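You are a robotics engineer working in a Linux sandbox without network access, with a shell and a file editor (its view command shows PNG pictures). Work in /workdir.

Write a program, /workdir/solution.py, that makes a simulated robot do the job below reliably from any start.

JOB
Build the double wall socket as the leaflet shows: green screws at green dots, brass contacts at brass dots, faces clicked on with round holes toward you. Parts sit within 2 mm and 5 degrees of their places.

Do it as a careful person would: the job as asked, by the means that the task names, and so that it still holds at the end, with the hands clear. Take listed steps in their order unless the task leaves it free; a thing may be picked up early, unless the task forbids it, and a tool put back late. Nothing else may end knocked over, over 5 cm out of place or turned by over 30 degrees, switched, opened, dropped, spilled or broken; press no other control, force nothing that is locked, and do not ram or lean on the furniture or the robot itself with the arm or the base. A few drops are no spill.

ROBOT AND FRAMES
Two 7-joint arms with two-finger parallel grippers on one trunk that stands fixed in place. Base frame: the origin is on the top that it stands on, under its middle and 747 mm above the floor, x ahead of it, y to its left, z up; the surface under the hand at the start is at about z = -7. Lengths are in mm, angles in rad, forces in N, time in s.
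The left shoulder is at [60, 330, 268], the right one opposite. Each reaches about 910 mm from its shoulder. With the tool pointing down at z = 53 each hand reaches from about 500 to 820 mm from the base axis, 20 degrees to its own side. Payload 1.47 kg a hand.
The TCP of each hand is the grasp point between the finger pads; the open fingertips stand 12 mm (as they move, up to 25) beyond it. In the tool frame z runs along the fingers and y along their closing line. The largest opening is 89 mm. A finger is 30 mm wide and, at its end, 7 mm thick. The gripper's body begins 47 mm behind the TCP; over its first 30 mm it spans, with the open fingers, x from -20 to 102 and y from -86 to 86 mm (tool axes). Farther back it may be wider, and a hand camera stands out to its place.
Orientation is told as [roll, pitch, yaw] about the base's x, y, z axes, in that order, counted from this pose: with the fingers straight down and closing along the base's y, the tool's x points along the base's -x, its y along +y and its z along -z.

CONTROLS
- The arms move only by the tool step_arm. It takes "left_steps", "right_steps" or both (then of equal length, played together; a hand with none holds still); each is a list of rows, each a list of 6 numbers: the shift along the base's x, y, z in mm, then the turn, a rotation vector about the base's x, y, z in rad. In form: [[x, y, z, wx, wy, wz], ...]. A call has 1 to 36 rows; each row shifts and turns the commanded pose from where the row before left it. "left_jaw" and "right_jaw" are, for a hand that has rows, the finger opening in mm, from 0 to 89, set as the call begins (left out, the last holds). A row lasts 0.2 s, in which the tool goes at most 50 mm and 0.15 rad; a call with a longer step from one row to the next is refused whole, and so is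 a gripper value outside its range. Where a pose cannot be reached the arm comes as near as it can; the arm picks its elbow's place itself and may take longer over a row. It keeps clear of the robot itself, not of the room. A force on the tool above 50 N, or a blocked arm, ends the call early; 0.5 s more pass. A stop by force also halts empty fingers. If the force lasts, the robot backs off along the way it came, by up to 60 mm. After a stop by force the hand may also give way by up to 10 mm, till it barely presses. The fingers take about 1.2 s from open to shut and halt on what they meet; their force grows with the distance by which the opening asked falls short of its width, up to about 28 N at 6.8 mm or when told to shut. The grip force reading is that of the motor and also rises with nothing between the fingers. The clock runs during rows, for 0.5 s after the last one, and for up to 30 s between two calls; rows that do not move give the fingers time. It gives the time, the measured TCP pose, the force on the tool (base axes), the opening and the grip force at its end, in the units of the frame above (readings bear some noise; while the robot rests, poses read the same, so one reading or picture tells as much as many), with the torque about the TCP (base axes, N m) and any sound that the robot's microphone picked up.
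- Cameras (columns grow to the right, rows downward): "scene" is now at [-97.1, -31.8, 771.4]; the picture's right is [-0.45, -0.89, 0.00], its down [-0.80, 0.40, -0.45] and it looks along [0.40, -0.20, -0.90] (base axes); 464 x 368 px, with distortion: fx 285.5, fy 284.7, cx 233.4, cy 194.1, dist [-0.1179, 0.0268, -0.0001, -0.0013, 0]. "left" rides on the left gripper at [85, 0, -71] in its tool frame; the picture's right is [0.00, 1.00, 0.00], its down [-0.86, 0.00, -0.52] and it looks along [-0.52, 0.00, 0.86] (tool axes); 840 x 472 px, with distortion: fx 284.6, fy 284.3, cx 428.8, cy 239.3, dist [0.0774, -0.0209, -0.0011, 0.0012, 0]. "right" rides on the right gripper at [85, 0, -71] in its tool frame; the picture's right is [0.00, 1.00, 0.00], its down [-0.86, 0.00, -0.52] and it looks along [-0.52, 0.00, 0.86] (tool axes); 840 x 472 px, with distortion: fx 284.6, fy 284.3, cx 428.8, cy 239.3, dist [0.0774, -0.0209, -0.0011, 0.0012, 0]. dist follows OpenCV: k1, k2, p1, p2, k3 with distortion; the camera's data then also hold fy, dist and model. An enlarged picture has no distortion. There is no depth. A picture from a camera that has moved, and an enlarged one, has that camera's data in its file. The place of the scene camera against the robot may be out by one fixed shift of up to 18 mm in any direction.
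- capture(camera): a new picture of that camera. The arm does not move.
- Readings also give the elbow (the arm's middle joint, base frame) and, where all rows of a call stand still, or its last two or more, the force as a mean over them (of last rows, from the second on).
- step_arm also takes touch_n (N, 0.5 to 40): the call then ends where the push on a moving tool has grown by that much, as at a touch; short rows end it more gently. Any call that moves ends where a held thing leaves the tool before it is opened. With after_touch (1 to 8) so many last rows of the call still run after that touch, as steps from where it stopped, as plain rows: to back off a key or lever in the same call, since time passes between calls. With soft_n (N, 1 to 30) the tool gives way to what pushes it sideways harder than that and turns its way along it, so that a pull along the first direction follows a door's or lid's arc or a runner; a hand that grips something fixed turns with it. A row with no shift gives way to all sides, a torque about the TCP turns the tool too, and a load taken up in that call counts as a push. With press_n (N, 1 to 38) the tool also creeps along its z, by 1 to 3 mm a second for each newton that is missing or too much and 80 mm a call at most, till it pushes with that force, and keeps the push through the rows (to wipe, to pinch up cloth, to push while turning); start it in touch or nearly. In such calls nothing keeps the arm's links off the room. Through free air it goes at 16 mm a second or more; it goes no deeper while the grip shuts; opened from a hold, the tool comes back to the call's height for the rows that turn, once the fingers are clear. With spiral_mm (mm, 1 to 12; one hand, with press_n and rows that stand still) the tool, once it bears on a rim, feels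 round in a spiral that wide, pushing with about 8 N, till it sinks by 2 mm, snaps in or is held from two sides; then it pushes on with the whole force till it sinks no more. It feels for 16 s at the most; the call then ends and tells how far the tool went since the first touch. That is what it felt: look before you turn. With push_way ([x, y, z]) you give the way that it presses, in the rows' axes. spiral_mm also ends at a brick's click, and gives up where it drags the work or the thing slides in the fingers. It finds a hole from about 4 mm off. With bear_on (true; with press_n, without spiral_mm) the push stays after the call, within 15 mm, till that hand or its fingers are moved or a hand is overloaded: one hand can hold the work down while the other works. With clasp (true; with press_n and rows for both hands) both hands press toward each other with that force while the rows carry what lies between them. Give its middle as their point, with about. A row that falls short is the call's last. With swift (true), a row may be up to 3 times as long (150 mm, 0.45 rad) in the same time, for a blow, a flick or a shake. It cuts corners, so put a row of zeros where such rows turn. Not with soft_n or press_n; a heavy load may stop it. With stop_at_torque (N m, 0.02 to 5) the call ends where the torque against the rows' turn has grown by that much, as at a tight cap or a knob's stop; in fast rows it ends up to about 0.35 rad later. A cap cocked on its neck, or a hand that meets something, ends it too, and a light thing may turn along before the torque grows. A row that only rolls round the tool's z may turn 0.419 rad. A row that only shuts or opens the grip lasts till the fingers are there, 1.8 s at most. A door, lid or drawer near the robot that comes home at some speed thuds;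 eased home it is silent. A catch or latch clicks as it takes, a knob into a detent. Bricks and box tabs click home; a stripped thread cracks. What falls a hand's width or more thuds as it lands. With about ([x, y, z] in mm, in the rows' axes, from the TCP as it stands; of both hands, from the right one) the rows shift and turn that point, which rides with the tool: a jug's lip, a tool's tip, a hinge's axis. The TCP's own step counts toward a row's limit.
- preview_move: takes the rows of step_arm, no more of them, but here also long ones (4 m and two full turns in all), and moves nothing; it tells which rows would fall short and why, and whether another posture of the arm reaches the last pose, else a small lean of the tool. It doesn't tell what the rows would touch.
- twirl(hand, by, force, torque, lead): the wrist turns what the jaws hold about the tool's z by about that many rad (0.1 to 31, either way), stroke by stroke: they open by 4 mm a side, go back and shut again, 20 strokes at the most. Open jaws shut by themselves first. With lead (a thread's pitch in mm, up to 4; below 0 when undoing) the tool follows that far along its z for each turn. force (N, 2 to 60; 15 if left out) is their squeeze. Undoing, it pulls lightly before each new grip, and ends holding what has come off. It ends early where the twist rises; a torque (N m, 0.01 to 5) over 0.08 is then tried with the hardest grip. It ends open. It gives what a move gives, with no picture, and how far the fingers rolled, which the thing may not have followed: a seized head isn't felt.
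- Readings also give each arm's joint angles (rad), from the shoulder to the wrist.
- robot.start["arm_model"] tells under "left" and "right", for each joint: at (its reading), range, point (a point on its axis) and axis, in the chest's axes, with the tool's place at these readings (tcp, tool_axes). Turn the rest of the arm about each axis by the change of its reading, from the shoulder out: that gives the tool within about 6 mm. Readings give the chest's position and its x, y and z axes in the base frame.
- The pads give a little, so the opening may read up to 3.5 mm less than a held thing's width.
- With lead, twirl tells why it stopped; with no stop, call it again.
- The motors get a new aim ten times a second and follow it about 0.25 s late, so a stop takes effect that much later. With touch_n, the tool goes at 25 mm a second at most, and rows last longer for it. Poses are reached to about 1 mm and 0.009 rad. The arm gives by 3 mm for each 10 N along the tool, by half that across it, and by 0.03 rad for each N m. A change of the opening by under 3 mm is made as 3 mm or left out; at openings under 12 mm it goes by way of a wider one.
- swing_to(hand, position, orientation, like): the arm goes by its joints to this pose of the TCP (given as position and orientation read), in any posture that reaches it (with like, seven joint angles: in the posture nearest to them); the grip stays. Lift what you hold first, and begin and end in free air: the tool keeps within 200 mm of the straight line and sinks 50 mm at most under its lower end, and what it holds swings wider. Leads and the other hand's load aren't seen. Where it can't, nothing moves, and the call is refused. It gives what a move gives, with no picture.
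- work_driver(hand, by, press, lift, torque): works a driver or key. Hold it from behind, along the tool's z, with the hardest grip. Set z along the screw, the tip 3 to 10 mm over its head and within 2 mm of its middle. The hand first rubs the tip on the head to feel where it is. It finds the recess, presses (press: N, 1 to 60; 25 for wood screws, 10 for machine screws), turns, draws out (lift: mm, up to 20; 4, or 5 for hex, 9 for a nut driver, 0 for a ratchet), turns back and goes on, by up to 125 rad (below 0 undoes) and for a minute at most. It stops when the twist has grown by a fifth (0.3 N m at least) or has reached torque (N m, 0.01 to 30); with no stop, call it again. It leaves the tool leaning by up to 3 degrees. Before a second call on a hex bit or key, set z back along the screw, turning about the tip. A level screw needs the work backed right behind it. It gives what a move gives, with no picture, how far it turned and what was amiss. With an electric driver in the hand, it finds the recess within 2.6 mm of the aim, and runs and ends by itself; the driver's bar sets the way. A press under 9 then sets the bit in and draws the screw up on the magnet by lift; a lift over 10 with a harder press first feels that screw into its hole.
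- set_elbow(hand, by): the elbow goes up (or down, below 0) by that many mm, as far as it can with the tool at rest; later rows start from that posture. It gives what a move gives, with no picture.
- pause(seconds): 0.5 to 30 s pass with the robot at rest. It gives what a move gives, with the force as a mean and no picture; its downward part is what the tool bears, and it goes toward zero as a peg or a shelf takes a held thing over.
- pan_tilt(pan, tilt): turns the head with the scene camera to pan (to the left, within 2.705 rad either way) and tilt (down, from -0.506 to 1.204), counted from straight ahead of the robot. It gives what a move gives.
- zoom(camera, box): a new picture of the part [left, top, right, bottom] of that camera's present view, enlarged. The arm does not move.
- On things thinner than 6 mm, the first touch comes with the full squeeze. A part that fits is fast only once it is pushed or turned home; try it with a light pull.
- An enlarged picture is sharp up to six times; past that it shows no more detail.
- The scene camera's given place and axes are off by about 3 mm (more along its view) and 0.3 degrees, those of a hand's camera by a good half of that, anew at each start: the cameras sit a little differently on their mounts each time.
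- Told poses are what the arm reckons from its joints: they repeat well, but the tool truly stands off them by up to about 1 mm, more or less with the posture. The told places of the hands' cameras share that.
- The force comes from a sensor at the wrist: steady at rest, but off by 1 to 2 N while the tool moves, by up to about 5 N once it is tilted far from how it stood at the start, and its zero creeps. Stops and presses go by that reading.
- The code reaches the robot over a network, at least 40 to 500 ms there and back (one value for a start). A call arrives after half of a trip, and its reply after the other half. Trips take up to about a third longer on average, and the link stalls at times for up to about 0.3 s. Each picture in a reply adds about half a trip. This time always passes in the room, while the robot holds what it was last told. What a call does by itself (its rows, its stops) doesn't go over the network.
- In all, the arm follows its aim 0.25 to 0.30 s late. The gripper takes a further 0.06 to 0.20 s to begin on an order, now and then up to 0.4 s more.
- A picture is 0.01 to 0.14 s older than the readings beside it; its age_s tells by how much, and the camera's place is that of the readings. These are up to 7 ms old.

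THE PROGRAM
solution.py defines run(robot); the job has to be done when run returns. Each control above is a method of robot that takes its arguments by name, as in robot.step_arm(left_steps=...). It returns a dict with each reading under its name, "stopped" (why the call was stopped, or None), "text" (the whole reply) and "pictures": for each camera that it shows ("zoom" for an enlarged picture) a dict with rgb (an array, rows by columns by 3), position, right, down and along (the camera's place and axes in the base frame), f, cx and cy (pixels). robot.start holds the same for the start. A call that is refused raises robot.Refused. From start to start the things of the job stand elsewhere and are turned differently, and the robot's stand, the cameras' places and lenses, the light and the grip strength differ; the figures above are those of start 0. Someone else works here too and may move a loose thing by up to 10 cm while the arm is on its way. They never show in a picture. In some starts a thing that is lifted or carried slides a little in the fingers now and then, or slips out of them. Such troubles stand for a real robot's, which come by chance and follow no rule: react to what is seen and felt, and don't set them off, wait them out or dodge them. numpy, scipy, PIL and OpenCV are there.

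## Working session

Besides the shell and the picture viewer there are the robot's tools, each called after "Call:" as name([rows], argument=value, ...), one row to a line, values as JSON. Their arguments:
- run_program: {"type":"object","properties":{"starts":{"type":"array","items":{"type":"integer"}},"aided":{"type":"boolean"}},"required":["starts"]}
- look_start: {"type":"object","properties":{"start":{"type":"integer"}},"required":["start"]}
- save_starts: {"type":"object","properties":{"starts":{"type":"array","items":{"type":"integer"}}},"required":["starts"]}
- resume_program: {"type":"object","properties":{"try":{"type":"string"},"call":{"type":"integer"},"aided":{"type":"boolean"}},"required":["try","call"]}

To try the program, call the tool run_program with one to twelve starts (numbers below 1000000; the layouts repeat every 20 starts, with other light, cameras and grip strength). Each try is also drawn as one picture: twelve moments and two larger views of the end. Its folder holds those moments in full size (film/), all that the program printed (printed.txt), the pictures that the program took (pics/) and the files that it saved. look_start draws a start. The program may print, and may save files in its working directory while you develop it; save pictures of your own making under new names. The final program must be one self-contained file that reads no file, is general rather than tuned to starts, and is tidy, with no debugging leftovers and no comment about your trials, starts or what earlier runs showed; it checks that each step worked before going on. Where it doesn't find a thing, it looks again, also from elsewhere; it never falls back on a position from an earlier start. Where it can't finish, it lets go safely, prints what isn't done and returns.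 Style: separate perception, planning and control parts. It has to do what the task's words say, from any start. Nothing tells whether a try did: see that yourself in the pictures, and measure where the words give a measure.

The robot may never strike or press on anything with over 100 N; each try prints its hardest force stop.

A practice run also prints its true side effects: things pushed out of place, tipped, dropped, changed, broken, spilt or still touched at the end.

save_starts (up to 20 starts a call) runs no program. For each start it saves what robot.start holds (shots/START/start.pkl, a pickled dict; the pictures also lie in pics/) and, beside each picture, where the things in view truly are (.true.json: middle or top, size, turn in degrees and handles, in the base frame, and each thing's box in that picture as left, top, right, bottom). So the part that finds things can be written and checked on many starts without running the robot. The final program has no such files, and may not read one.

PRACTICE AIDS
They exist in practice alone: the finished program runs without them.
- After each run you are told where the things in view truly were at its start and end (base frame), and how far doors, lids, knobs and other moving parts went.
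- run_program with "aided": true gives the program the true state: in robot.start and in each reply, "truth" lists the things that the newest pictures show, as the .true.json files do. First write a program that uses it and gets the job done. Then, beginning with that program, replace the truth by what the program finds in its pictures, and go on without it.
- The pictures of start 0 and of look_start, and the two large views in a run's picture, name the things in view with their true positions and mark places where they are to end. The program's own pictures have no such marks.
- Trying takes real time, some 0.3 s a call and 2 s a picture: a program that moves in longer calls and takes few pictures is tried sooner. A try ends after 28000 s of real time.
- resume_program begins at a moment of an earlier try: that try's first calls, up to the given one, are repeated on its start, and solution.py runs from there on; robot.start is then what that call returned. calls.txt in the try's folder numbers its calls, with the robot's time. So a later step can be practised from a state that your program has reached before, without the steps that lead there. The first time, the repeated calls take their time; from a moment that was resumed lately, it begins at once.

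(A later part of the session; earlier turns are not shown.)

```bash
cd /workdir/dev; cat src/70_job*
```

```text
# ======================================================================================================================
# The job
# ======================================================================================================================

# From where the left hand looks over the table: x, y and yaw. The right hand's are their mirror images.
STATIONS = [(340, 60, 0), (270, 90, PI), (380, 400, PI), (440, 330, PI / 2)]

# How far a guessed pose may be out, along and about x, y and z.
ANYHOW = (5, 5, 3, 0.14, 0.14, 0.1)
FALLEN = (2.5, 2.5, 2.5, 0.2, 0.2, 0.1)
ROUGH = (4, 4, 1, 0.03, 0.03, 0.1)
CLOSE = (2.5, 2.5, 1.5, 0.03, 0.03, 0.04)
SURVEYED = (2.5, 2.5, 1.5, 0.002, 0.002, 0.03)
MEASURED = (1, 1, 0.3, 0.002, 0.002, 0.007)
IN_SEAT = (0.6, 0.6, 0.08, 0.002, 0.002, 0.01)
OFF_SEAT = (2, 2, 3, 0.06, 0.1, 0.04)
IN_GRIP = (1.0, 0.4, 0.15, 0.002, 0.002, 0.005)
SLID = (4, 0.4, 3, 0.004, 0.2, 0.005)


class Scout:
    """Finds and measures things with the hands' cameras and keeps the bench up to date."""
    SURE = 1.2  # a find with this merit ends a search

    def __init__(self, team, bench):
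        self.team, self.bench = team, bench
        self.rejected = []  # the guessed things of the present search that came to nothing
        self.finds = []  # the places at which lost parts have been found so far

    def survey(self):
        """Looks over the table from all stations."""
        self.rejected = []
        for hand in list(self.team.chains):
            for x, y, yaw in STATIONS:
                arm = self.team.use(hand)
                arm.open_wide()
                if arm.travel(tool_pose((x, arm.side * y, HIGH - 20), arm.side * yaw)):
                    if not arm.calibrated:
                        arm.calibrate()
                    self.look_round()

    def circle(self, point):
        """Takes the camera to three sides of a point, in turn, and looks round from each."""
        self.rejected = []
        arm = self.team.arm
        arm.open_wide()
        above = np.r_[point[:2], self.bench.table + 170]
        for yaw in yaw_and_lean(arm.aim)[0] + np.array([0, 2.1, -2.1]):
            goals = (tool_pose(above, yaw + turn) @ pose((back, 0, 0)) for back in (0, 90) for turn in TURNS[:3])
            if any(reach_cost(self.bench, arm.chain, goal) < CRAMPED and arm.travel(goal) for goal in goals):
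                self.look_round()
                yield

    def search_near(self, point):
        """Looks round a point until nothing is missing."""
        for _ in self.circle(point) if self.bench.missing() else ():
            if not self.bench.missing():
                return

    def recover(self, kind, point):
        """Searches round a point for a part that has been moved or has fallen anyhow."""
        finds = []
        for _ in self.circle(point):
            if kind not in self.bench.missing():
                return
            finds = sorted([*finds, *self.comb(kind, point)], key=lambda find: -find[0])
            if finds and finds[0][0] > self.SURE:
                break
        for _, thing in finds[:1]:
            self.bench.things.append(thing)
            self.finds.append(thing.middle)

    def comb(self, kind, point):
        """The things of a kind that seem to lie round a point, each after its merit. What was found before has less."""
        rolls = np.radians([-20, 0, 20] if kind is PLATE else range(0, 360, 30))
        point, groups = np.r_[point[:2], self.bench.table], []
        for centre in [point, *ring(point, 125)[::3]]:
            if all(score < self.SURE / 2 for score, _ in groups):
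                view = self.team.arm.close_up(centre[None], 75)
                bodies = [thing.body for thing in self.bench.things if thing.plan_gap(centre) < 120]
                found = clusters(view, kind.shape, Trawl(view, kind, centre, bodies).catch(rolls))
                groups += [group for group in found[:8] if self.may_lie(view, Thing(kind, group[1][0]))]
        for score, places in sorted(groups, key=lambda group: -group[0])[:5]:
            thing = Thing(kind, places[0])
            support = self.identify(thing, [Guess(place, FALLEN, 8) for place in places], known=True, screened=False)
            if support and not self.is_known(thing):
                yield score + support - 0.15 * sum(level_gap(find, thing.middle) < 15 for find in self.finds), thing

    def look_round(self):
        """Adds the missing things that are in view and lie upright."""
        view = self.team.arm.view()
        self.bench.note_surroundings(view)
        for kind in KIT:
            for guesses in self.sightings(view, kind) if kind in self.bench.missing() else ():
                thing = Thing(kind, guesses[0].pose)
                if kind in self.bench.missing() and self.may_lie(view, thing):
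                    found = self.identify(thing, guesses, known=False) and not self.is_known(thing)
                    (self.bench.things if found else self.rejected).append(thing)

    def sightings(self, view, kind):
        """For each place that is worth a closer look, the guesses at how a thing of this kind lies there."""
        if kind in CONTACTS:
            return [[Guess(tray.pose @ pose((0, y, 0)), CLOSE, 2)] for tray in self.bench.all_of(TRAY) for y in TRAY_SLOTS]
        if kind is PLATE:
            return [[Guess(place, ANYHOW, 16)] for place in spot(view, kind, self.bench.table + 14)]
        return [[Guess(turned(kind.shape, place, UP * yaw), ROUGH, 7 if kind is JIG else 3)
                 for yaw in ((0, PI) if kind.mark else (0,))] for place in spot(view, kind, self.bench.table)
                if all(other.plan_gap(origin(place)) > 0 for other in self.bench.things)]

    def may_lie(self, view, thing):
        """Whether a guessed thing is in plain view and on the table, and is neither known nor rejected twice."""
        middle = thing.middle
        return (view.sees(thing.corners).mean() > 0.9 and not self.is_known(thing)
                and sum(other.kind is thing.kind and level_gap(other.middle, middle) < 20 for other in self.rejected) < 2
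                and all(level_gap(middle, chain.base) > 85 for chain in self.team.chains.values())
                and self.bench.tall_distance([middle])[0] > 0
                and self.bench.room()(middle[None])[0] > -thing.kind.shape.radius - 70)

    def is_known(self, thing):
        return any(other.kind.shape is thing.kind.shape and level_gap(other.middle, thing.middle) < 8
                   and np.abs(np.diag(inverse(other.pose) @ thing.pose)).min() > 0.8 for other in self.bench.things)

    def identify(self, thing, guesses, known, screened=True):
        """Measures a thing in an enlarged picture; gives the support that its lines have there, or 0 if it isn't there."""
        view = self.team.arm.close_up(thing.corners, 3 * guesses[0].spread[0])
        floor = self.bench.floor_under(thing)
        fit = recognise(view, thing.kind, guesses, floor, self.bench.round(thing) if screened else [], known)
        if fit is None:
            return 0.0
        self.bench.put(thing, fit.pose)
        if thing.kind in CONTACTS and abs(thing.corners[:, 2].min() - floor) > 0.5:
            self.bench.ground(thing, origin(view.camera))
        return fit.support

    def confirm(self, thing):
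        """Measures a loose thing anew; one that is no longer there is forgotten."""
        tray = self.bench.tray_under(thing)
        if tray:
            self.identify(tray, [Guess(tray.pose, ROUGH, 2)], known=True)
        if not self.identify(thing, [Guess(thing.pose, CLOSE, 2), Guess(thing.pose, ANYHOW, 5)], known=True):
            self.bench.lose(thing)
            raise Setback(f"a {thing.kind.name} is no longer where it was")

    def measure_grip(self, view, thing, grip):
        """The pose in the tool frame of a held thing, which may have slid between the pads."""
        tool = self.team.arm.tool
        fit = fit_either(view, thing.kind.shape, *[Guess(tool @ grip, spread, axes=tool) for spread in (IN_GRIP, SLID)])
        if fit.support < 0.38 * thing.kind.clarity:
            raise Setback(f"the {thing.kind.name} isn't seen in the fingers")
        return inverse(tool) @ fit.pose

    def measure_work(self, view):
        """Measures the jig, which is bolted down level, and the parts that are built in as far as they show."""
        jig = self.bench.jig
        for spread in [MEASURED] if self.bench.built_in() else [SURVEYED, MEASURED]:
            guess = Guess(flat_pose(origin(jig.pose), yaw_of(jig.pose)), spread)
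            fit = fit_pose(view, JIG.shape, guess, self.bench.round(jig), 120)
            if fit.support > 0.3:
                self.bench.put(jig, fit.pose)
        for thing in self.bench.built_in():
            fit = fit_pose(view, thing.kind.shape, Guess(thing.pose, IN_SEAT), self.bench.round(thing), 45)
            if fit.support > 0.45 and fit.count > 60:
                thing.pose = fit.pose

    def misfit(self, thing, step):
        """Measures a part that has been let go at its seat; tells what is wrong with how it sits, if anything is."""
        view = self.team.arm.close_up(self.bench.jig.corners, 4)
        thing.pose = seat_pose(self.bench, step)
        self.measure_work(view)
        seat = seat_pose(self.bench, step)
        fit = fit_either(view, thing.kind.shape, Guess(seat, IN_SEAT), Guess(raised(seat, 3), OFF_SEAT), self.bench.round(thing))
        if fit.support < 0.38 * thing.kind.clarity:
            self.bench.lose(thing)
            raise Setback(f"the {thing.kind.name} isn't seen in its seat")
        thing.pose = fit.pose
        offset = twist_of(inverse(self.bench.jig.pose @ pose(step.seat)) @ fit.pose)
        aside, high, angle = np.linalg.norm(offset[:2]), offset[2], np.degrees(np.linalg.norm(offset[3:]))
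        if aside > 1.9 or high > 1.2 or angle > 3:
            return f"the {thing.kind.name} sits {aside:.1f} mm aside, {high:.1f} mm high and {angle:.1f} degrees askew"
        return None


class Handler:
    """Takes, carries and places parts with the hand that is at work."""
    # Where a part catches, it is aimed this far aside, in turn.
    ASIDE = [(0, 0), (0, 0), (-0.8, 0), (0.8, 0), (0, 0.7), (0, -0.7), (-1.7, 0), (1.7, 0)]

    def __init__(self, team, bench, scout):
        self.team, self.bench, self.scout = team, bench, scout
        self.held = self.grip = self.source = None  # a thing, its pose in the tool frame and where it was taken

    def take(self, move):
        arm, thing, grasp = self.team.use(move.hand), move.thing, move.grasp
        planned = thing.pose
        self.bench.misses.append((move.hand, grasp.tool))
        arm.set_jaw(grasp.opening)
        if not arm.travel(backed_off(grasp.tool, HEADROOM), then=[grasp.tool, raised(grasp.tool, HEADROOM)]):
            raise Setback(f"the {arm.hand} hand finds no way to a {thing.kind.name}")
        self.scout.confirm(thing)
        if np.any(np.greater(gap(planned, thing.pose), (9, 0.15))):
            raise Setback(f"a {thing.kind.name} lies otherwise than planned for")
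        pinch = apply(grasp.tool, (0, 0, 20))
        tool = flat_pose(apply(thing.pose @ inverse(planned), pinch), turn_between(planned, thing.pose)[2])
        tool = tool @ shifted(grasp.tool, -pinch)
        arm.settle(backed_off(tool, HEADROOM - 4))
        arm.feel((backed_off(tool, 7), 5), (tool, 1), force=3)
        if arm.tool[2, 3] > tool[2, 3] + 3.2:
            raise Setback(f"the fingers don't get down round a {thing.kind.name}")
        arm.set_jaw(0)
        if abs(arm.opening - grasp.width) > 2.5:
            arm.set_jaw(grasp.opening)
            self.bench.lose(thing)
            raise Setback(f"the fingers have missed a {thing.kind.name}")
        self.held, self.grip = thing, shifted(inverse(grasp.tool) @ planned, origin(inverse(arm.tool) @ tool) * [1, 0, 1])
        self.source = thing.pose
        self.bench.last_seen.pop(thing.kind, None)
        arm.follow([raised(tool, rise) for rise in (6, 18, HEADROOM)])

    def look_at_held(self, *others):
        """Measures how the held thing sits, in a picture that holds these other things too."""
        arm = self.team.arm
        self.held.pose = arm.tool @ self.grip
        view = arm.close_up(np.vstack([thing.corners for thing in (self.held, *others)]), 4)
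        self.grip = self.scout.measure_grip(view, self.held, self.grip)
        self.held.pose = arm.tool @ self.grip
        return view

    def carry_over(self, targets):
        """Brings the held thing over the first of these poses to which there is a way, and returns that."""
        arm, corners = self.team.arm, self.held.kind.shape.corners
        for target in targets:
            tool = target @ inverse(self.grip)
            rise = self.bench.table + HEADROOM - apply(target, corners)[:, 2].min()
            if arm.travel(raised(tool, rise), apply(self.grip, corners), [tool]):
                return target
        raise Setback(f"there is no way for a {self.held.kind.name} to its place")

    def lay_down(self, targets):
        arm = self.team.arm
        target = self.carry_over(targets)
        with suppress(Setback):
            self.look_at_held()
        tool = target @ inverse(self.grip)
        arm.feel((raised(tool, 40), 5), (raised(tool, 7), 3), (raised(tool, -7), 0.7), force=3)
        if arm.tool[2, 3] > tool[2, 3] + 7:
            arm.follow([raised(tool, HEADROOM)])
            self.bench.empty[:, level_gap(self.bench.grid, origin(target)) < self.held.kind.shape.radius] = False
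            raise Setback("a spot that seemed free is taken")
        self.let_go()

    def insert(self, step):
        """Lowers the held part into its seat. Where it catches, it is eased on, or else lifted and aimed anew."""
        arm, handling = self.team.arm, step.kind.handling
        self.carry_over([seat_pose(self.bench, step)])
        hover = arm.aim[2, 3]
        for aside in self.ASIDE:
            self.scout.measure_work(self.look_at_held(self.bench.jig))
            tool = seat_pose(self.bench, step) @ pose((*aside, 0)) @ inverse(self.grip)
            arm.settle(at_height(tool, hover - 4))
            arm.feel((at_height(tool, hover - 7), 1.5), (raised(tool, handling.release), 1), force=3)
            arm.press(8, tool[2, 3] + handling.guided)
            if arm.tool[2, 3] < tool[2, 3] + handling.guided:
                self.let_go()
                return
            arm.follow([at_height(arm.aim, hover)], 8)
        raise Setback(f"the {step.kind.name} doesn't go into its seat")

    def let_go(self):
        arm = self.team.arm
        self.held.pose, self.held = arm.tool @ self.grip, None
        arm.set_jaw(arm.opening + 5)
        self.withdraw()

    def withdraw(self):
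        arm = self.team.arm
        rise = self.bench.table + (OVERVIEW if arm.aim[2, 2] < -0.98 else HEADROOM + 20) - arm.aim[2, 3]
        if rise > 0:
            arm.follow([backed_off(arm.aim, share * rise) for share in (0.05, 0.15, 0.4, 1)])

    def stand_over(self, seat):
        """Takes the empty hand over a seat; tells whether it got there."""
        above = np.r_[origin(seat)[:2], self.bench.table + OVERVIEW]
        return any(self.team.arm.travel(tool_pose(above, yaw_of(seat) + turn)) for turn in (0, PI))

    def press_on(self, thing, force):
        """Presses on the middle of a part with the fingertips."""
        arm = self.team.arm
        arm.set_jaw(14 if thing.kind in (FACE, BACK) else 0)
        top = apply(thing.pose, (0, 0, thing.kind.shape.corners[:, 2].max()))
        tool = shifted(arm.aim, top + UP * tip_reach(arm.opening) - origin(arm.aim))
        arm.follow([raised(tool, 8)])
        arm.feel((raised(tool, -22), 1))
        arm.press(force)
        arm.follow([raised(tool, 0), raised(tool, 4)], 6)
        self.withdraw()

    def free_hand(self):
        """After a setback: lifts the hand clear of the work and lays down what it still holds."""
        arm, thing = self.team.arm, self.held
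        arm.wait()
        if thing:
            thing.pose = arm.tool @ self.grip
            if arm.opening < 2:
                self.bench.lose(thing)
                self.held = None
        with suppress(Setback):
            self.withdraw()
        if self.held:
            spots = free_spots(self.bench, self.team.chains, thing)
            targets = resting_places(self.bench, thing.kind.shape, nearest_rest(*thing.body), spots)
            ends = within_reach(self.bench, arm.chain, self.grip, arm.opening, targets)
            self.lay_down([*[place for _, place in ends], self.source])

    def leave(self):
        """Lets go of what is still held, on whatever is under it if need be, and takes the hand away."""
        arm = self.team.arm
        for _ in range(3):
            with suppress(Setback):
                self.free_hand()
                break
        if self.held:
            with suppress(Setback):
                arm.feel((at_height(arm.aim, self.bench.table + 20), 3))
            self.let_go()
        arm.park()


class Builder:
    """Takes the leaflet's steps one by one and tries each again until it has worked."""
    TRIES = 30  # for each step
    REPEATS = 9  # of one and the same setback

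    def __init__(self, robot):
        self.bench = Bench()
        self.team = Team(robot, self.bench)
        self.scout = Scout(self.team, self.bench)
        self.handler = Handler(self.team, self.bench, self.scout)

    def build(self):
        self.team.rise()
        self.scout.survey()
        while self.bench.to_do():
            self.install(self.bench.to_do()[0])

    def install(self, step):
        upset = self.bench.snapped = False
        self.bench.misses.clear()
        setbacks = Counter()
        for _ in range(self.TRIES):
            try:
                if upset:
                    self.handler.free_hand()
                upset = False
                if self.attempt(step):
                    return
            except Setback as setback:
                print(f"Setback: {setback}.")
                upset = True
                setbacks[str(setback)] += 1
                if max(setbacks.values()) > self.REPEATS:
                    break
        raise Setback(f"a {step.kind.name} could not be built in")

    def attempt(self, step):
        """Builds a part in, or lays it where that can be done next; tells whether it is in."""
        for kind in (JIG, *self.bench.last_seen, step.kind):
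            self.find(kind)
        seat, things = seat_pose(self.bench, step), self.bench.loose(step.kind)
        things = [thing for thing in things if self.bench.jig.plan_gap(thing.corners) < 0] or things
        for thing in things:
            if not thing.kind.mark and thing.pose[:3, 0] @ seat[:3, 0] < 0:
                thing.pose = thing.pose @ HALF_TURN
            if lies_in(thing, seat) and self.handler.stand_over(seat) and self.secure(thing, step):
                return True
        moves = [move for thing in things for move in fitting_moves(self.bench, self.team.chains, thing, seat)]
        for move in moves:
            move.cost += miss_cost(self.bench, move.hand, move.grasp.tool)
        move = min(moves, key=lambda move: move.cost, default=None)
        if move is None or move.cost > 5:
            self.stage(things, seat)
            return False
        self.handler.take(move)
        self.handler.insert(step)
        return self.secure(move.thing, step)

    def find(self, kind):
        """Looks until all parts of a kind are known: where one was lost, under the wall plate, then everywhere."""
        if kind in self.bench.missing() and kind in self.bench.last_seen:
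            self.scout.recover(kind, self.bench.last_seen[kind])
        if kind not in (JIG, PLATE):
            self.clear_plate()
        if kind in self.bench.missing():
            self.bench.forget_loose()
            self.scout.survey()
        for tray in self.bench.all_of(TRAY) if kind in CONTACTS and kind in self.bench.missing() else ():
            self.scout.search_near(tray.middle)
        if kind in self.bench.missing():
            raise Setback(f"a {kind.name} isn't found")

    def clear_plate(self):
        """Lays the wall plate aside if it is over or next to another part, or may hide one."""
        for plate in self.bench.loose(PLATE):
            crowds = any(plate.plan_gap(thing.corners) < 15 for thing in self.bench.things if thing is not plate)
            if crowds or (self.bench.missing() and plate.corners[:, 2].max() > self.bench.table + 10):
                source = plate.middle
                self.stage([plate], self.bench.jig.pose @ pose(STEPS[-1].seat))
                self.scout.search_near(source)

    def stage(self, things, seat):
        """Lays one of these parts on a free spot."""
        move = next(filter(None, (staging_move(self.bench, self.team.chains, thing, seat) for thing in things)), None)
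        if move is None:
            self.bench.lose(things[0])
            raise Setback(f"there is no way to take a {things[0].kind.name}")
        self.handler.take(move)
        self.handler.lay_down(move.targets)
        self.bench.misses.clear()

    def secure(self, thing, step):
        """Clicks a face on and pushes a part that hangs home lightly; tells whether the part then sits in its seat."""
        if thing.kind in (FACE, PLATE):
            self.handler.press_on(thing, 46 if thing.kind is FACE else 20)
        misfit = self.scout.misfit(thing, step)
        if thing.kind is FACE:
            misfit = None if self.bench.snapped else "the face hasn't clicked"
        elif misfit and lies_in(thing, seat_pose(self.bench, step)):
            self.handler.press_on(thing, 10)
            misfit = self.scout.misfit(thing, step)
        if misfit:
            print(f"Setback: {misfit}.")
        else:
            thing.step = step
            self.bench.last_seen.pop(thing.kind, None)
        return not misfit


def run(robot):
    builder = Builder(robot)
    try:
        builder.build()
        print("The double wall socket is built.")
    except (Setback, robot.Refused) as trouble:
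        print(f"Stopped: {trouble}. Not built in: {', '.join(step.kind.name for step in builder.bench.to_do())}.")
    with suppress(Setback, robot.Refused):
        builder.handler.leave()
```

```bash
cd /workdir/dev; cat src/30_find*
```

```text
def ramp(values, low, high):
    return np.clip((values - low) / (high - low), 0, 1)


def distance_from(mask):
    return cv2.distanceTransform((mask == 0).astype(np.uint8), cv2.DIST_L2, 5)


def tones(view):
    """For each colour class, how much each pixel belongs to it. Brightness is taken against the blue table's."""
    red, green, blue = cv2.split(view.smooth)
    warmth = (red - blue) / (red + blue + 10)
    table = ramp(warmth, -0.26, -0.44) * ramp(blue - green, 0, 8)
    level = (red + green + blue) / 3 / (np.median(blue[table > 0.9]) if (table > 0.9).mean() > 0.01 else 130)
    lit, plain = ramp(level, 0.1, 0.25), (1 - table) * ramp(warmth, 0.33, 0.23)
    ink = cv2.morphologyEx(level, cv2.MORPH_BLACKHAT, np.ones((9, 9))) * plain
    return {"table": table,
            "plain": plain,
            "dark": plain * ramp(level, 1.1, 0.6),
            "light": plain * ramp(level, 0.55, 0.9),
            "grey": plain * ramp(warmth, 0.14, 0.06) * ramp(level, 1.65, 1.35),
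            "print": plain * ramp(cv2.blur(ink, (41, 41)), 0.03, 0.06),
            "warm": lit * ramp(warmth, 0.13, 0.25),
            "golden": ramp(warmth, 0.0, 0.6),
            "silver": ramp(warmth, 0.6, 0.0),
            "brass": np.maximum(ramp(warmth, 0.0, 0.2), ramp(level, 1.15, 1.4)),
            "green": ramp((green - red) / (green + red + 10), 0.06, 0.2) * ramp(green - 0.75 * blue, 0, 8)}


def level_grid(low, high, cell):
    """Points (row, column, 3) at zero height, with x along the columns and y along the rows."""
    return np.dstack(np.meshgrid(np.arange(low[0], high[0], cell), np.arange(low[1], high[1], cell), [0.0]))


CELL = 2.0
UPRIGHT = 0


@lru_cache(maxsize=None)
def resting_poses(shape):
    """The ways a shape can lie on a level top at zero height, with its middle over the origin; upright comes first."""
    planes = np.unique(ConvexHull(shape.corners).equations.round(3), axis=0)
    downs = [-UP]
    for plane in planes:
        height = -(plane[:3] @ shape.middle + plane[3])
        others = planes[planes[:, :3] @ plane[:3] < 0.95]
        margins = -(others @ [*(shape.middle + height * plane[:3]), 1])
        steady = (margins > 0.09 * height * np.linalg.norm(np.cross(others[:, :3], plane[:3]), axis=1)).all()
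        if steady and (np.array(downs) @ plane[:3]).max() < 0.95:
            downs.append(plane[:3])
    poses = [pose(turn=Rotation.align_vectors([-UP], [down])[0].as_rotvec()) @ pose(-shape.middle) for down in downs]
    return [raised(place, -apply(place, shape.corners)[:, 2].min()) for place in poses]


def nearest_rest(shape, place):
    return int(np.argmax([place[2, :3] @ rest[2, :3] for rest in resting_poses(shape)]))


def turned(shape, place, turn):
    """The pose turned about the shape's middle by a rotation vector in base axes."""
    middle = apply(place, shape.middle)
    return pose(middle, turn) @ shifted(place, -middle)


def set_down(shape, place, floor, eye):
    """The pose laid on its nearest resting side and slid along the line of sight until it lies on a floor."""
    up = place[:3, :3] @ resting_poses(shape)[nearest_rest(shape, place)][2, :3]
    place = turned(shape, place, unit(np.cross(up, UP)) * np.arccos(min(up[2], 1)))
    sight = apply(place, shape.middle) - eye
    return shifted(place, sight * (floor - apply(place, shape.corners)[:, 2].min()) / sight[2])


@lru_cache(maxsize=None)
def stencil(shape):
    """Two heights, and the masks of a shape's plan at these heights and of a band round it."""
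    reach = CELL * np.ceil((shape.radius + 8) / CELL)
    grid = level_grid((-reach, -reach), (reach + 1, reach + 1), CELL)
    bottom = shape.corners[:, 2].min()
    heights = np.linspace(0.4, np.ptp(shape.corners[:, 2]) - 0.4, 20)
    solid = np.array([shape.distance(grid.reshape(-1, 3) + UP * (bottom + height)) < 0.5 for height in heights])
    solid = solid.reshape(20, *grid.shape[:2])
    outside = distance_from(solid.any(0)) * CELL
    masks = [solid[:3].any(0), solid[-4:].any(0), (outside > 2.5) & (outside < 7.5)]
    return (heights[1], heights[-2]), [(mask / mask.sum()).astype(np.float32) for mask in masks]


def spot(view, kind, floor):
    """Rough poses at which the colours in a picture fit a thing that stands upright at this height, the best first."""
    shape, eye = kind.shape, origin(view.camera)
    heights, masks = stencil(shape)
    rows, columns = view.rgb.shape[:2]
    ground = view.on_level([(0, 0), (columns, 0), (0, rows), (columns, rows)], floor)[:, :2]
    reach = 1.15 * (eye[2] - floor) + shape.radius
    grid = level_grid(np.maximum(ground.min(0), eye[:2] - reach), np.minimum(ground.max(0), eye[:2] + reach), CELL)
    low, high = [view.tone(kind.tone, grid + UP * (floor + height)) for height in heights]
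    layers = [0.5 * low, 0.5 * high, -np.minimum(low, high)]
    yaws = np.arange(0, 180, 7.5)
    turns = [cv2.getRotationMatrix2D((len(masks[0]) // 2,) * 2, -yaw, 1) for yaw in yaws]
    scores = np.array([sum(cv2.filter2D(layer, -1, cv2.warpAffine(mask, turn, mask.shape))
                           for layer, mask in zip(layers, masks)) for turn in turns])
    best = scores.max(0) * view.contains(view.project(grid + UP * floor))
    found = []
    while best.max() > 0.55 and len(found) < 12:
        cell = np.unravel_index(best.argmax(), best.shape)
        yaw = np.radians(yaws[scores[:, cell[0], cell[1]].argmax()])
        found.append(flat_pose(grid[cell] + UP * floor, yaw) @ resting_poses(shape)[UPRIGHT])
        best[level_gap(grid, grid[cell]) < 0.7 * shape.radius] = 0
    return found


class Trawl:
    """A search for a thing that may lie on any side and on top of others, by its lines and colour in a picture.

    Lines that known bodies account for count less. Each attitude is laid on a few tiles and slid across them.
    """
    WAYS = 12  # directions of lines that are told apart
    TILE = 55.0

    def __init__(self, view, kind, centre, bodies):
        self.view, self.shape, self.centre = view, kind.shape, centre
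        self.scale = view.focal / np.linalg.norm(centre - origin(view.camera))
        self.stride = max(1, round(1.8 * self.scale))
        self.half = int(0.55 * self.TILE * self.scale / self.stride) + 1
        tone = (view.tones[kind.tone] + view.tones[kind.proof]) / 2
        maps = np.array([*self.line_maps(bodies), tone - 0.7 * cv2.blur(tone, (int(50 * self.scale),) * 2)])
        size = 2 * self.half + 1
        maps = np.pad(maps[:, ::self.stride, ::self.stride], ((0, 0), (size, size), (size, size)))
        self.windows = np.lib.stride_tricks.sliding_window_view(maps, (size, size), (1, 2))

    def way_of(self, dx, dy):
        return np.arctan2(dy, dx) * self.WAYS / PI

    def line_maps(self, bodies):
        """For each direction, how near each pixel is to a line that runs that way."""
        view = self.view
        strongest = np.argmax(np.hypot(*view.slopes), axis=-1)[..., None]
        gain = 40 / (view.grain + 0.012 * view.smooth.mean(-1))
        dx, dy = [np.take_along_axis(slope, strongest, -1)[..., 0] * gain for slope in view.slopes]
        lines, ways = cv2.Canny(dx.astype(np.int16), dy.astype(np.int16), 40, 80, L2gradient=True) > 0, self.way_of(-dy, dx)
        strokes = np.empty((0, 2, 2))
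        for shape, place in bodies:
            points, tangents = shape.edges
            ends = view.project(apply(place, np.stack([points - 1.5 * tangents, points + 1.5 * tangents], axis=1)))
            strokes = np.vstack([strokes, ends[view.sees(apply(place, points), bodies)]])
        maps = []
        for way in range(self.WAYS):
            mask = lines & (np.abs(np.sin((ways - way) * PI / self.WAYS)) < 0.2)
            like = np.abs(np.sin((self.way_of(*(strokes[:, 1] - strokes[:, 0]).T) - way) * PI / self.WAYS)) < 0.4
            new = cv2.polylines(mask.astype(np.uint8), strokes[like].round().astype(np.int32), False, 0, round(2 * self.scale) + 1)
            maps.append(sum(weight * np.exp(-0.5 * np.minimum(distance_from(found) / (1.6 * self.scale), 8) ** 2)
                            for weight, found in ((0.4, mask), (0.6, new))))
        return np.float32(maps - 0.4 * np.mean(maps, axis=0))

    def slide(self, place, points, tangents):
        """The best score of the shape, which shows these line points, within the tile round a pose, and the pose."""
        view = self.view
        pixels = view.project(apply(place, points))
        along = view.project(apply(place, points + tangents)) - pixels
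        ways = self.way_of(*along.T).round().astype(int) % self.WAYS
        apart = np.unique((pixels // (4 * self.scale)) @ [1e2, 1e6] + ways, return_index=True)[1]
        apart = apart[np.linalg.norm(along[apart], axis=1) > 0.5 * self.scale]
        pixels = np.vstack([pixels[apart], view.project(apply(place, self.shape.surface[0][:20]))])
        cells = np.clip((pixels / self.stride).round().astype(int) + self.half + 1, 0, np.array(self.windows.shape[2:0:-1]) - 1)
        weights = np.float32([1 / (len(apart) + 15)] * len(apart) + [0.011] * 20)
        scores = np.tensordot(weights, self.windows[[*ways[apart], *[self.WAYS] * 20], cells[:, 1], cells[:, 0]], 1)
        shift = (np.array(np.unravel_index(scores.argmax(), scores.shape)[::-1]) - self.half) * self.stride
        middle = apply(place, self.shape.middle)
        return scores.max(), shifted(place, view.on_level(view.project(middle) + shift, middle[2]) - middle)

    def catch(self, rolls):
        """Rough poses of the shape as it lies rolled by one of these angles, each after its score."""
        view, shape, found = self.view, self.shape, []
        points, tangents = [np.random.default_rng(0).permutation(table)[:240] for table in shape.edges]
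        tiles = view.project(self.centre) + block((-1, 0, 1), (-1, 0, 1), [0])[:, :2] * self.TILE * self.scale
        bare = cv2.blur(view.tones["table"], (int(1.2 * self.TILE * self.scale),) * 2)
        tiles = tiles[look_up(bare, tiles[None])[0] < 0.985]
        for roll, yaw in itertools.product(rolls, np.arange(0, 2 * PI, 4.5 / shape.radius)):
            lying = flat_pose((0, 0, 0), yaw) @ pose(turn=(roll, 0, 0)) @ pose(-shape.middle)
            lying = raised(lying, -apply(lying, shape.corners)[:, 2].min())
            for tile in tiles:
                places = [shifted(lying, view.on_level(tile, self.centre[2] + height)) for height in (3, 22)]
                seen = ~shape.hides(apply(inverse(places[0]), origin(view.camera)), points)
                found += [self.slide(place, points[seen], tangents[seen]) for place in places]
        return sorted(found, key=lambda item: -item[0])[:1000]


def clusters(view, shape, found):
    """Sorts scored poses by where they show in a picture. Gives for each place its best score and a few unlike poses."""
    probes = np.vstack([shape.middle, shape.surface[0][:40]])
    groups = []
    for score, place in found:
        plan = view.on_level(view.project(apply(place, probes)), 0.0)
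        group = next((group for group in groups if level_gap(group[2][0][0], plan[0]) < 12), None)
        if group is None:
            groups.append((score, [place], [plan]))
        elif len(group[1]) < 8 and level_gap(plan, group[2]).max(1).min() > 4:
            group[1].append(place)
            group[2].append(plan)
    return [group[:2] for group in groups]


def tone_share(view, tone, shape, place, bodies):
    """How much what is seen of a shape is of a colour class."""
    points, normals = shape.surface
    points = apply(place, points[:600])
    facing = (normals[:600] @ place[:3, :3].T * unit(origin(view.camera) - points)).sum(1)
    weights = np.maximum(facing, 0) * view.sees(points, [*bodies, (shape, place)])
    return float(view.tone(tone, points[None])[0] @ weights / max(weights.sum(), 1e-6))


def mark_evidence(view, kind, place):
    """From -1 to 1: whether the part's mark is seen where this pose puts it rather than where half a turn would."""
    if kind.mark is None or tilt_of(place) > 0.6:
        return 0.5
    tone, points = kind.mark
    points = (np.array(points)[:, None] + block(0.7, 0.7, [0])).reshape(-1, 3)
    here, there = [view.tone(tone, apply(place @ flat_pose((0, 0, 0), yaw), points)[None]).mean() for yaw in (0, PI)]
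    return float(here - there)


def fit_lying(view, kind, guess, floor, bodies):
    """Fits a thing that most likely rests on this floor. A contact is too small for a picture to tell its distance."""
    if floor is None:
        return fit_pose(view, kind.shape, guess, bodies)
    x, y, *_, yaw = guess.spread
    resting = Guess(set_down(kind.shape, guess.pose, floor, origin(view.camera)),
                    (x, y, 0.1 if kind in CONTACTS else 0.6, 0.002, 0.002, yaw))
    return fit_either(view, kind.shape, resting, guess, bodies)


def likeness(view, kind, fit, bodies, known):
    """How much of a picture a fit explains; zero unless outline, colour and mark are those of this kind.

    Less is asked of a thing that is known to lie there.
    """
    tone, least_share, least_mark = (kind.tone, 0.25, -0.2) if known else (kind.proof, 0.5, 0.2)
    if fit.support < 0.5 * kind.clarity or fit.count < 60 or mark_evidence(view, kind, fit.pose) < least_mark:
        return 0.0
    share = tone_share(view, tone, kind.shape, fit.pose, bodies)
    return (share > least_share) * (0.5 + share) * (fit.support - 0.3 * kind.clarity) * fit.count ** 0.5


def recognise(view, kind, guesses, floor, bodies, known):
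    """The fit of a thing of this kind that explains most of what is seen about these guesses, or None."""
    fits = [fit_lying(view, kind, guess, floor, bodies) for guess in guesses]
    merits = [likeness(view, kind, fit, bodies, known) for fit in fits]
    return fits[np.argmax(merits)] if max(merits) > 0 else None


def find_leaflets(view, table):
    """The poses of the leaflets in a picture: printed white sheets that rise from the table along a straight edge."""
    grid = level_grid((250, -1200), (950, 900), 6.0) + UP * table
    foot = grid[view.tone("table", grid - [5, 0, 0]) * view.tone("light", grid + [5, 0, 0]) > 0.5]
    foot = foot[::1 + len(foot) // 500]
    across = np.linspace(-200, 200, 11)
    probes = [("table", [(-10, y, 0) for y in across]), ("light", [(4, y, 7) for y in across]),
              ("table", [(4, y, 7) for y in (-240, -225, 225, 240)]),
              ("print", [(0.56 * z, y, z) for y in across[1::2] for z in (50, 125, 200)])]
    places = np.array([flat_pose(point, yaw) for point in foot for yaw in np.linspace(-0.6, 0.6, 31)]).reshape(-1, 4, 4)
    if not len(places):
        return []
    scores = np.ones(len(places))
    for tone, points in probes:
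        points = np.array(points) @ places[:, :3, :3].transpose(0, 2, 1) + places[:, None, :3, 3]
        scores *= np.where(view.contains(view.project(points)), view.tone(tone, points), 0.75).mean(1)
    found = []
    while scores.max() > 0.45:
        found.append(places[scores.argmax()])
        scores[np.linalg.norm(places[:, :3, 3] - origin(found[-1]), axis=1) < 350] = 0
    return found


@dataclass(eq=False)
class Thing:
    kind: Kind
    pose: np.ndarray
    step: Step = None  # in which it has been built in

    @property
    def body(self):
        return self.kind.shape, self.pose

    @property
    def middle(self):
        return apply(self.pose, self.kind.shape.middle)

    @property
    def corners(self):
        return apply(self.pose, self.kind.shape.corners)

    def plan_gaps(self, points):
        """How far each point is from the thing's outline as seen from above; negative within it."""
        sides = ConvexHull(self.corners[:, :2]).equations
        return (np.atleast_2d(points)[:, :2] @ sides[:, :2].T + sides[:, 2]).max(1)

    def plan_gap(self, points):
        return self.plan_gaps(points).min()


class Bench:
    """What is known of the table and the things on it."""
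    CORNERS = (-150, -900), (800, 900)
    LEVELS = (0, 10, 20)  # heights over the table at which empty space is mapped

    def __init__(self):
        self.table = -6.0  # a first guess, until the jig has been measured
        self.leaflets, self.things = [], []
        self.last_seen = {}  # for a kind, where one of its parts was lost, until that has been taken again
        self.misses = []  # the (hand, tool pose) of the grasps that have lately led to nothing
        self.snapped = False  # whether something has been heard to snap in the present step
        self.grid = level_grid(*self.CORNERS, CELL)
        self.empty = np.zeros((len(self.LEVELS), *self.grid.shape[:2]), bool)

    def all_of(self, kind):
        return [thing for thing in self.things if thing.kind is kind]

    def loose(self, kind):
        return [thing for thing in self.all_of(kind) if not thing.step]

    def built_in(self):
        return [thing for thing in self.things if thing.step]

    def missing(self):
        return [kind for kind, count in KIT.items() if len(self.all_of(kind)) < count]

    def to_do(self):
        return [step for step in STEPS if all(thing.step is not step for thing in self.things)]

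    @property
    def jig(self):
        return self.all_of(JIG)[0]

    def tray_under(self, thing):
        return next((tray for tray in self.all_of(TRAY) if thing.kind in CONTACTS and tray.plan_gap(thing.middle) < 0), None)

    def floor_under(self, thing):
        """The height that a thing most likely rests at. The jig has none: it is what tells the table's height."""
        tray = self.tray_under(thing)
        return tray.pose[2, 3] if tray else None if thing.kind is JIG else self.table

    def round(self, thing, reach=60.0):
        """The (shape, pose) of the other things round a thing."""
        return [other.body for other in self.things
                if other is not thing and level_gap(other.middle, thing.middle) < reach + other.kind.shape.radius]

    def put(self, thing, place):
        """Gives a thing a new pose; what lies in the jig or the tray goes along."""
        change = place @ inverse(thing.pose)
        for other in [other for other in self.things if self.tray_under(other) is thing or other.step and thing.kind is JIG]:
            other.pose = change @ other.pose
        thing.pose = place
        if thing.kind is JIG:
            self.table = apply(place, (0, 0, JIG.shape.corners[:, 2].min()))[2]

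    def ground(self, thing, eye):
        """Slides a thing along the line of sight until it rests on what is known to be under it, if that is near."""
        step = unit(eye - thing.middle) * 0.5
        points = np.vstack([thing.corners, apply(thing.pose, thing.kind.shape.surface[0][:300])])
        for count in range(-10, 60):
            moved = points + count * step
            gaps = [shape.distance(apply(inverse(place), moved)).min() for shape, place in self.round(thing)]
            if min([moved[:, 2].min() - self.table, *gaps]) > -0.5:
                thing.pose = shifted(thing.pose, count * step) if count > -10 else thing.pose
                return

    def lose(self, thing):
        self.things.remove(thing)
        self.last_seen.setdefault(thing.kind, thing.middle)

    def forget_loose(self):
        self.things = self.all_of(JIG) + self.built_in()

    def tall_bodies(self):
        """The leaflets, and the wall that runs behind them square to the jig."""
        bodies = [(LEAFLET, place) for place in self.leaflets]
        for jig in self.all_of(JIG) if bodies else ():
            behind = max(apply(inverse(jig.pose) @ place, LEAFLET.corners)[:, 0].max() for place in self.leaflets)
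            bodies.append((WALL, jig.pose @ pose((behind, 0, 0))))
        return bodies

    def tall_distance(self, points):
        """Each point's distance from the leaflets and the wall."""
        distances = [shape.distance(apply(inverse(place), points)) for shape, place in self.tall_bodies()]
        return np.min([np.full(len(points), 1000.0), *distances], axis=0)

    def note_surroundings(self, view):
        """Maps the space through which this picture shows the table, and keeps the leaflets that don't stand in it."""
        for empty, level in zip(self.empty, self.LEVELS):
            points = self.grid + UP * (self.table + level)
            steep = level_gap(points, origin(view.camera)) < 1.2 * (view.camera[2, 3] - self.table)
            empty |= steep & (view.tone("table", points) > 0.7)
        self.leaflets += [place for place in find_leaflets(view, self.table)
                          if all(gap(place, known)[0] > 25 for known in self.leaflets)]
        room, footprint = self.room(), level_grid((40, -150), (180, 160), 20).reshape(-1, 3)
        self.leaflets = [place for place in self.leaflets if np.mean(room(apply(place, footprint)) > 0) < 0.15]

    def room(self):
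        """A function that gives for points their level distance from all that isn't bare table; negative on that."""
        bare = self.empty.all(0)
        distances = (distance_from(~bare) - distance_from(bare)) * CELL
        return lambda points: look_up(distances, (points[None, :, :2] - self.CORNERS[0]) / CELL)[0]
```

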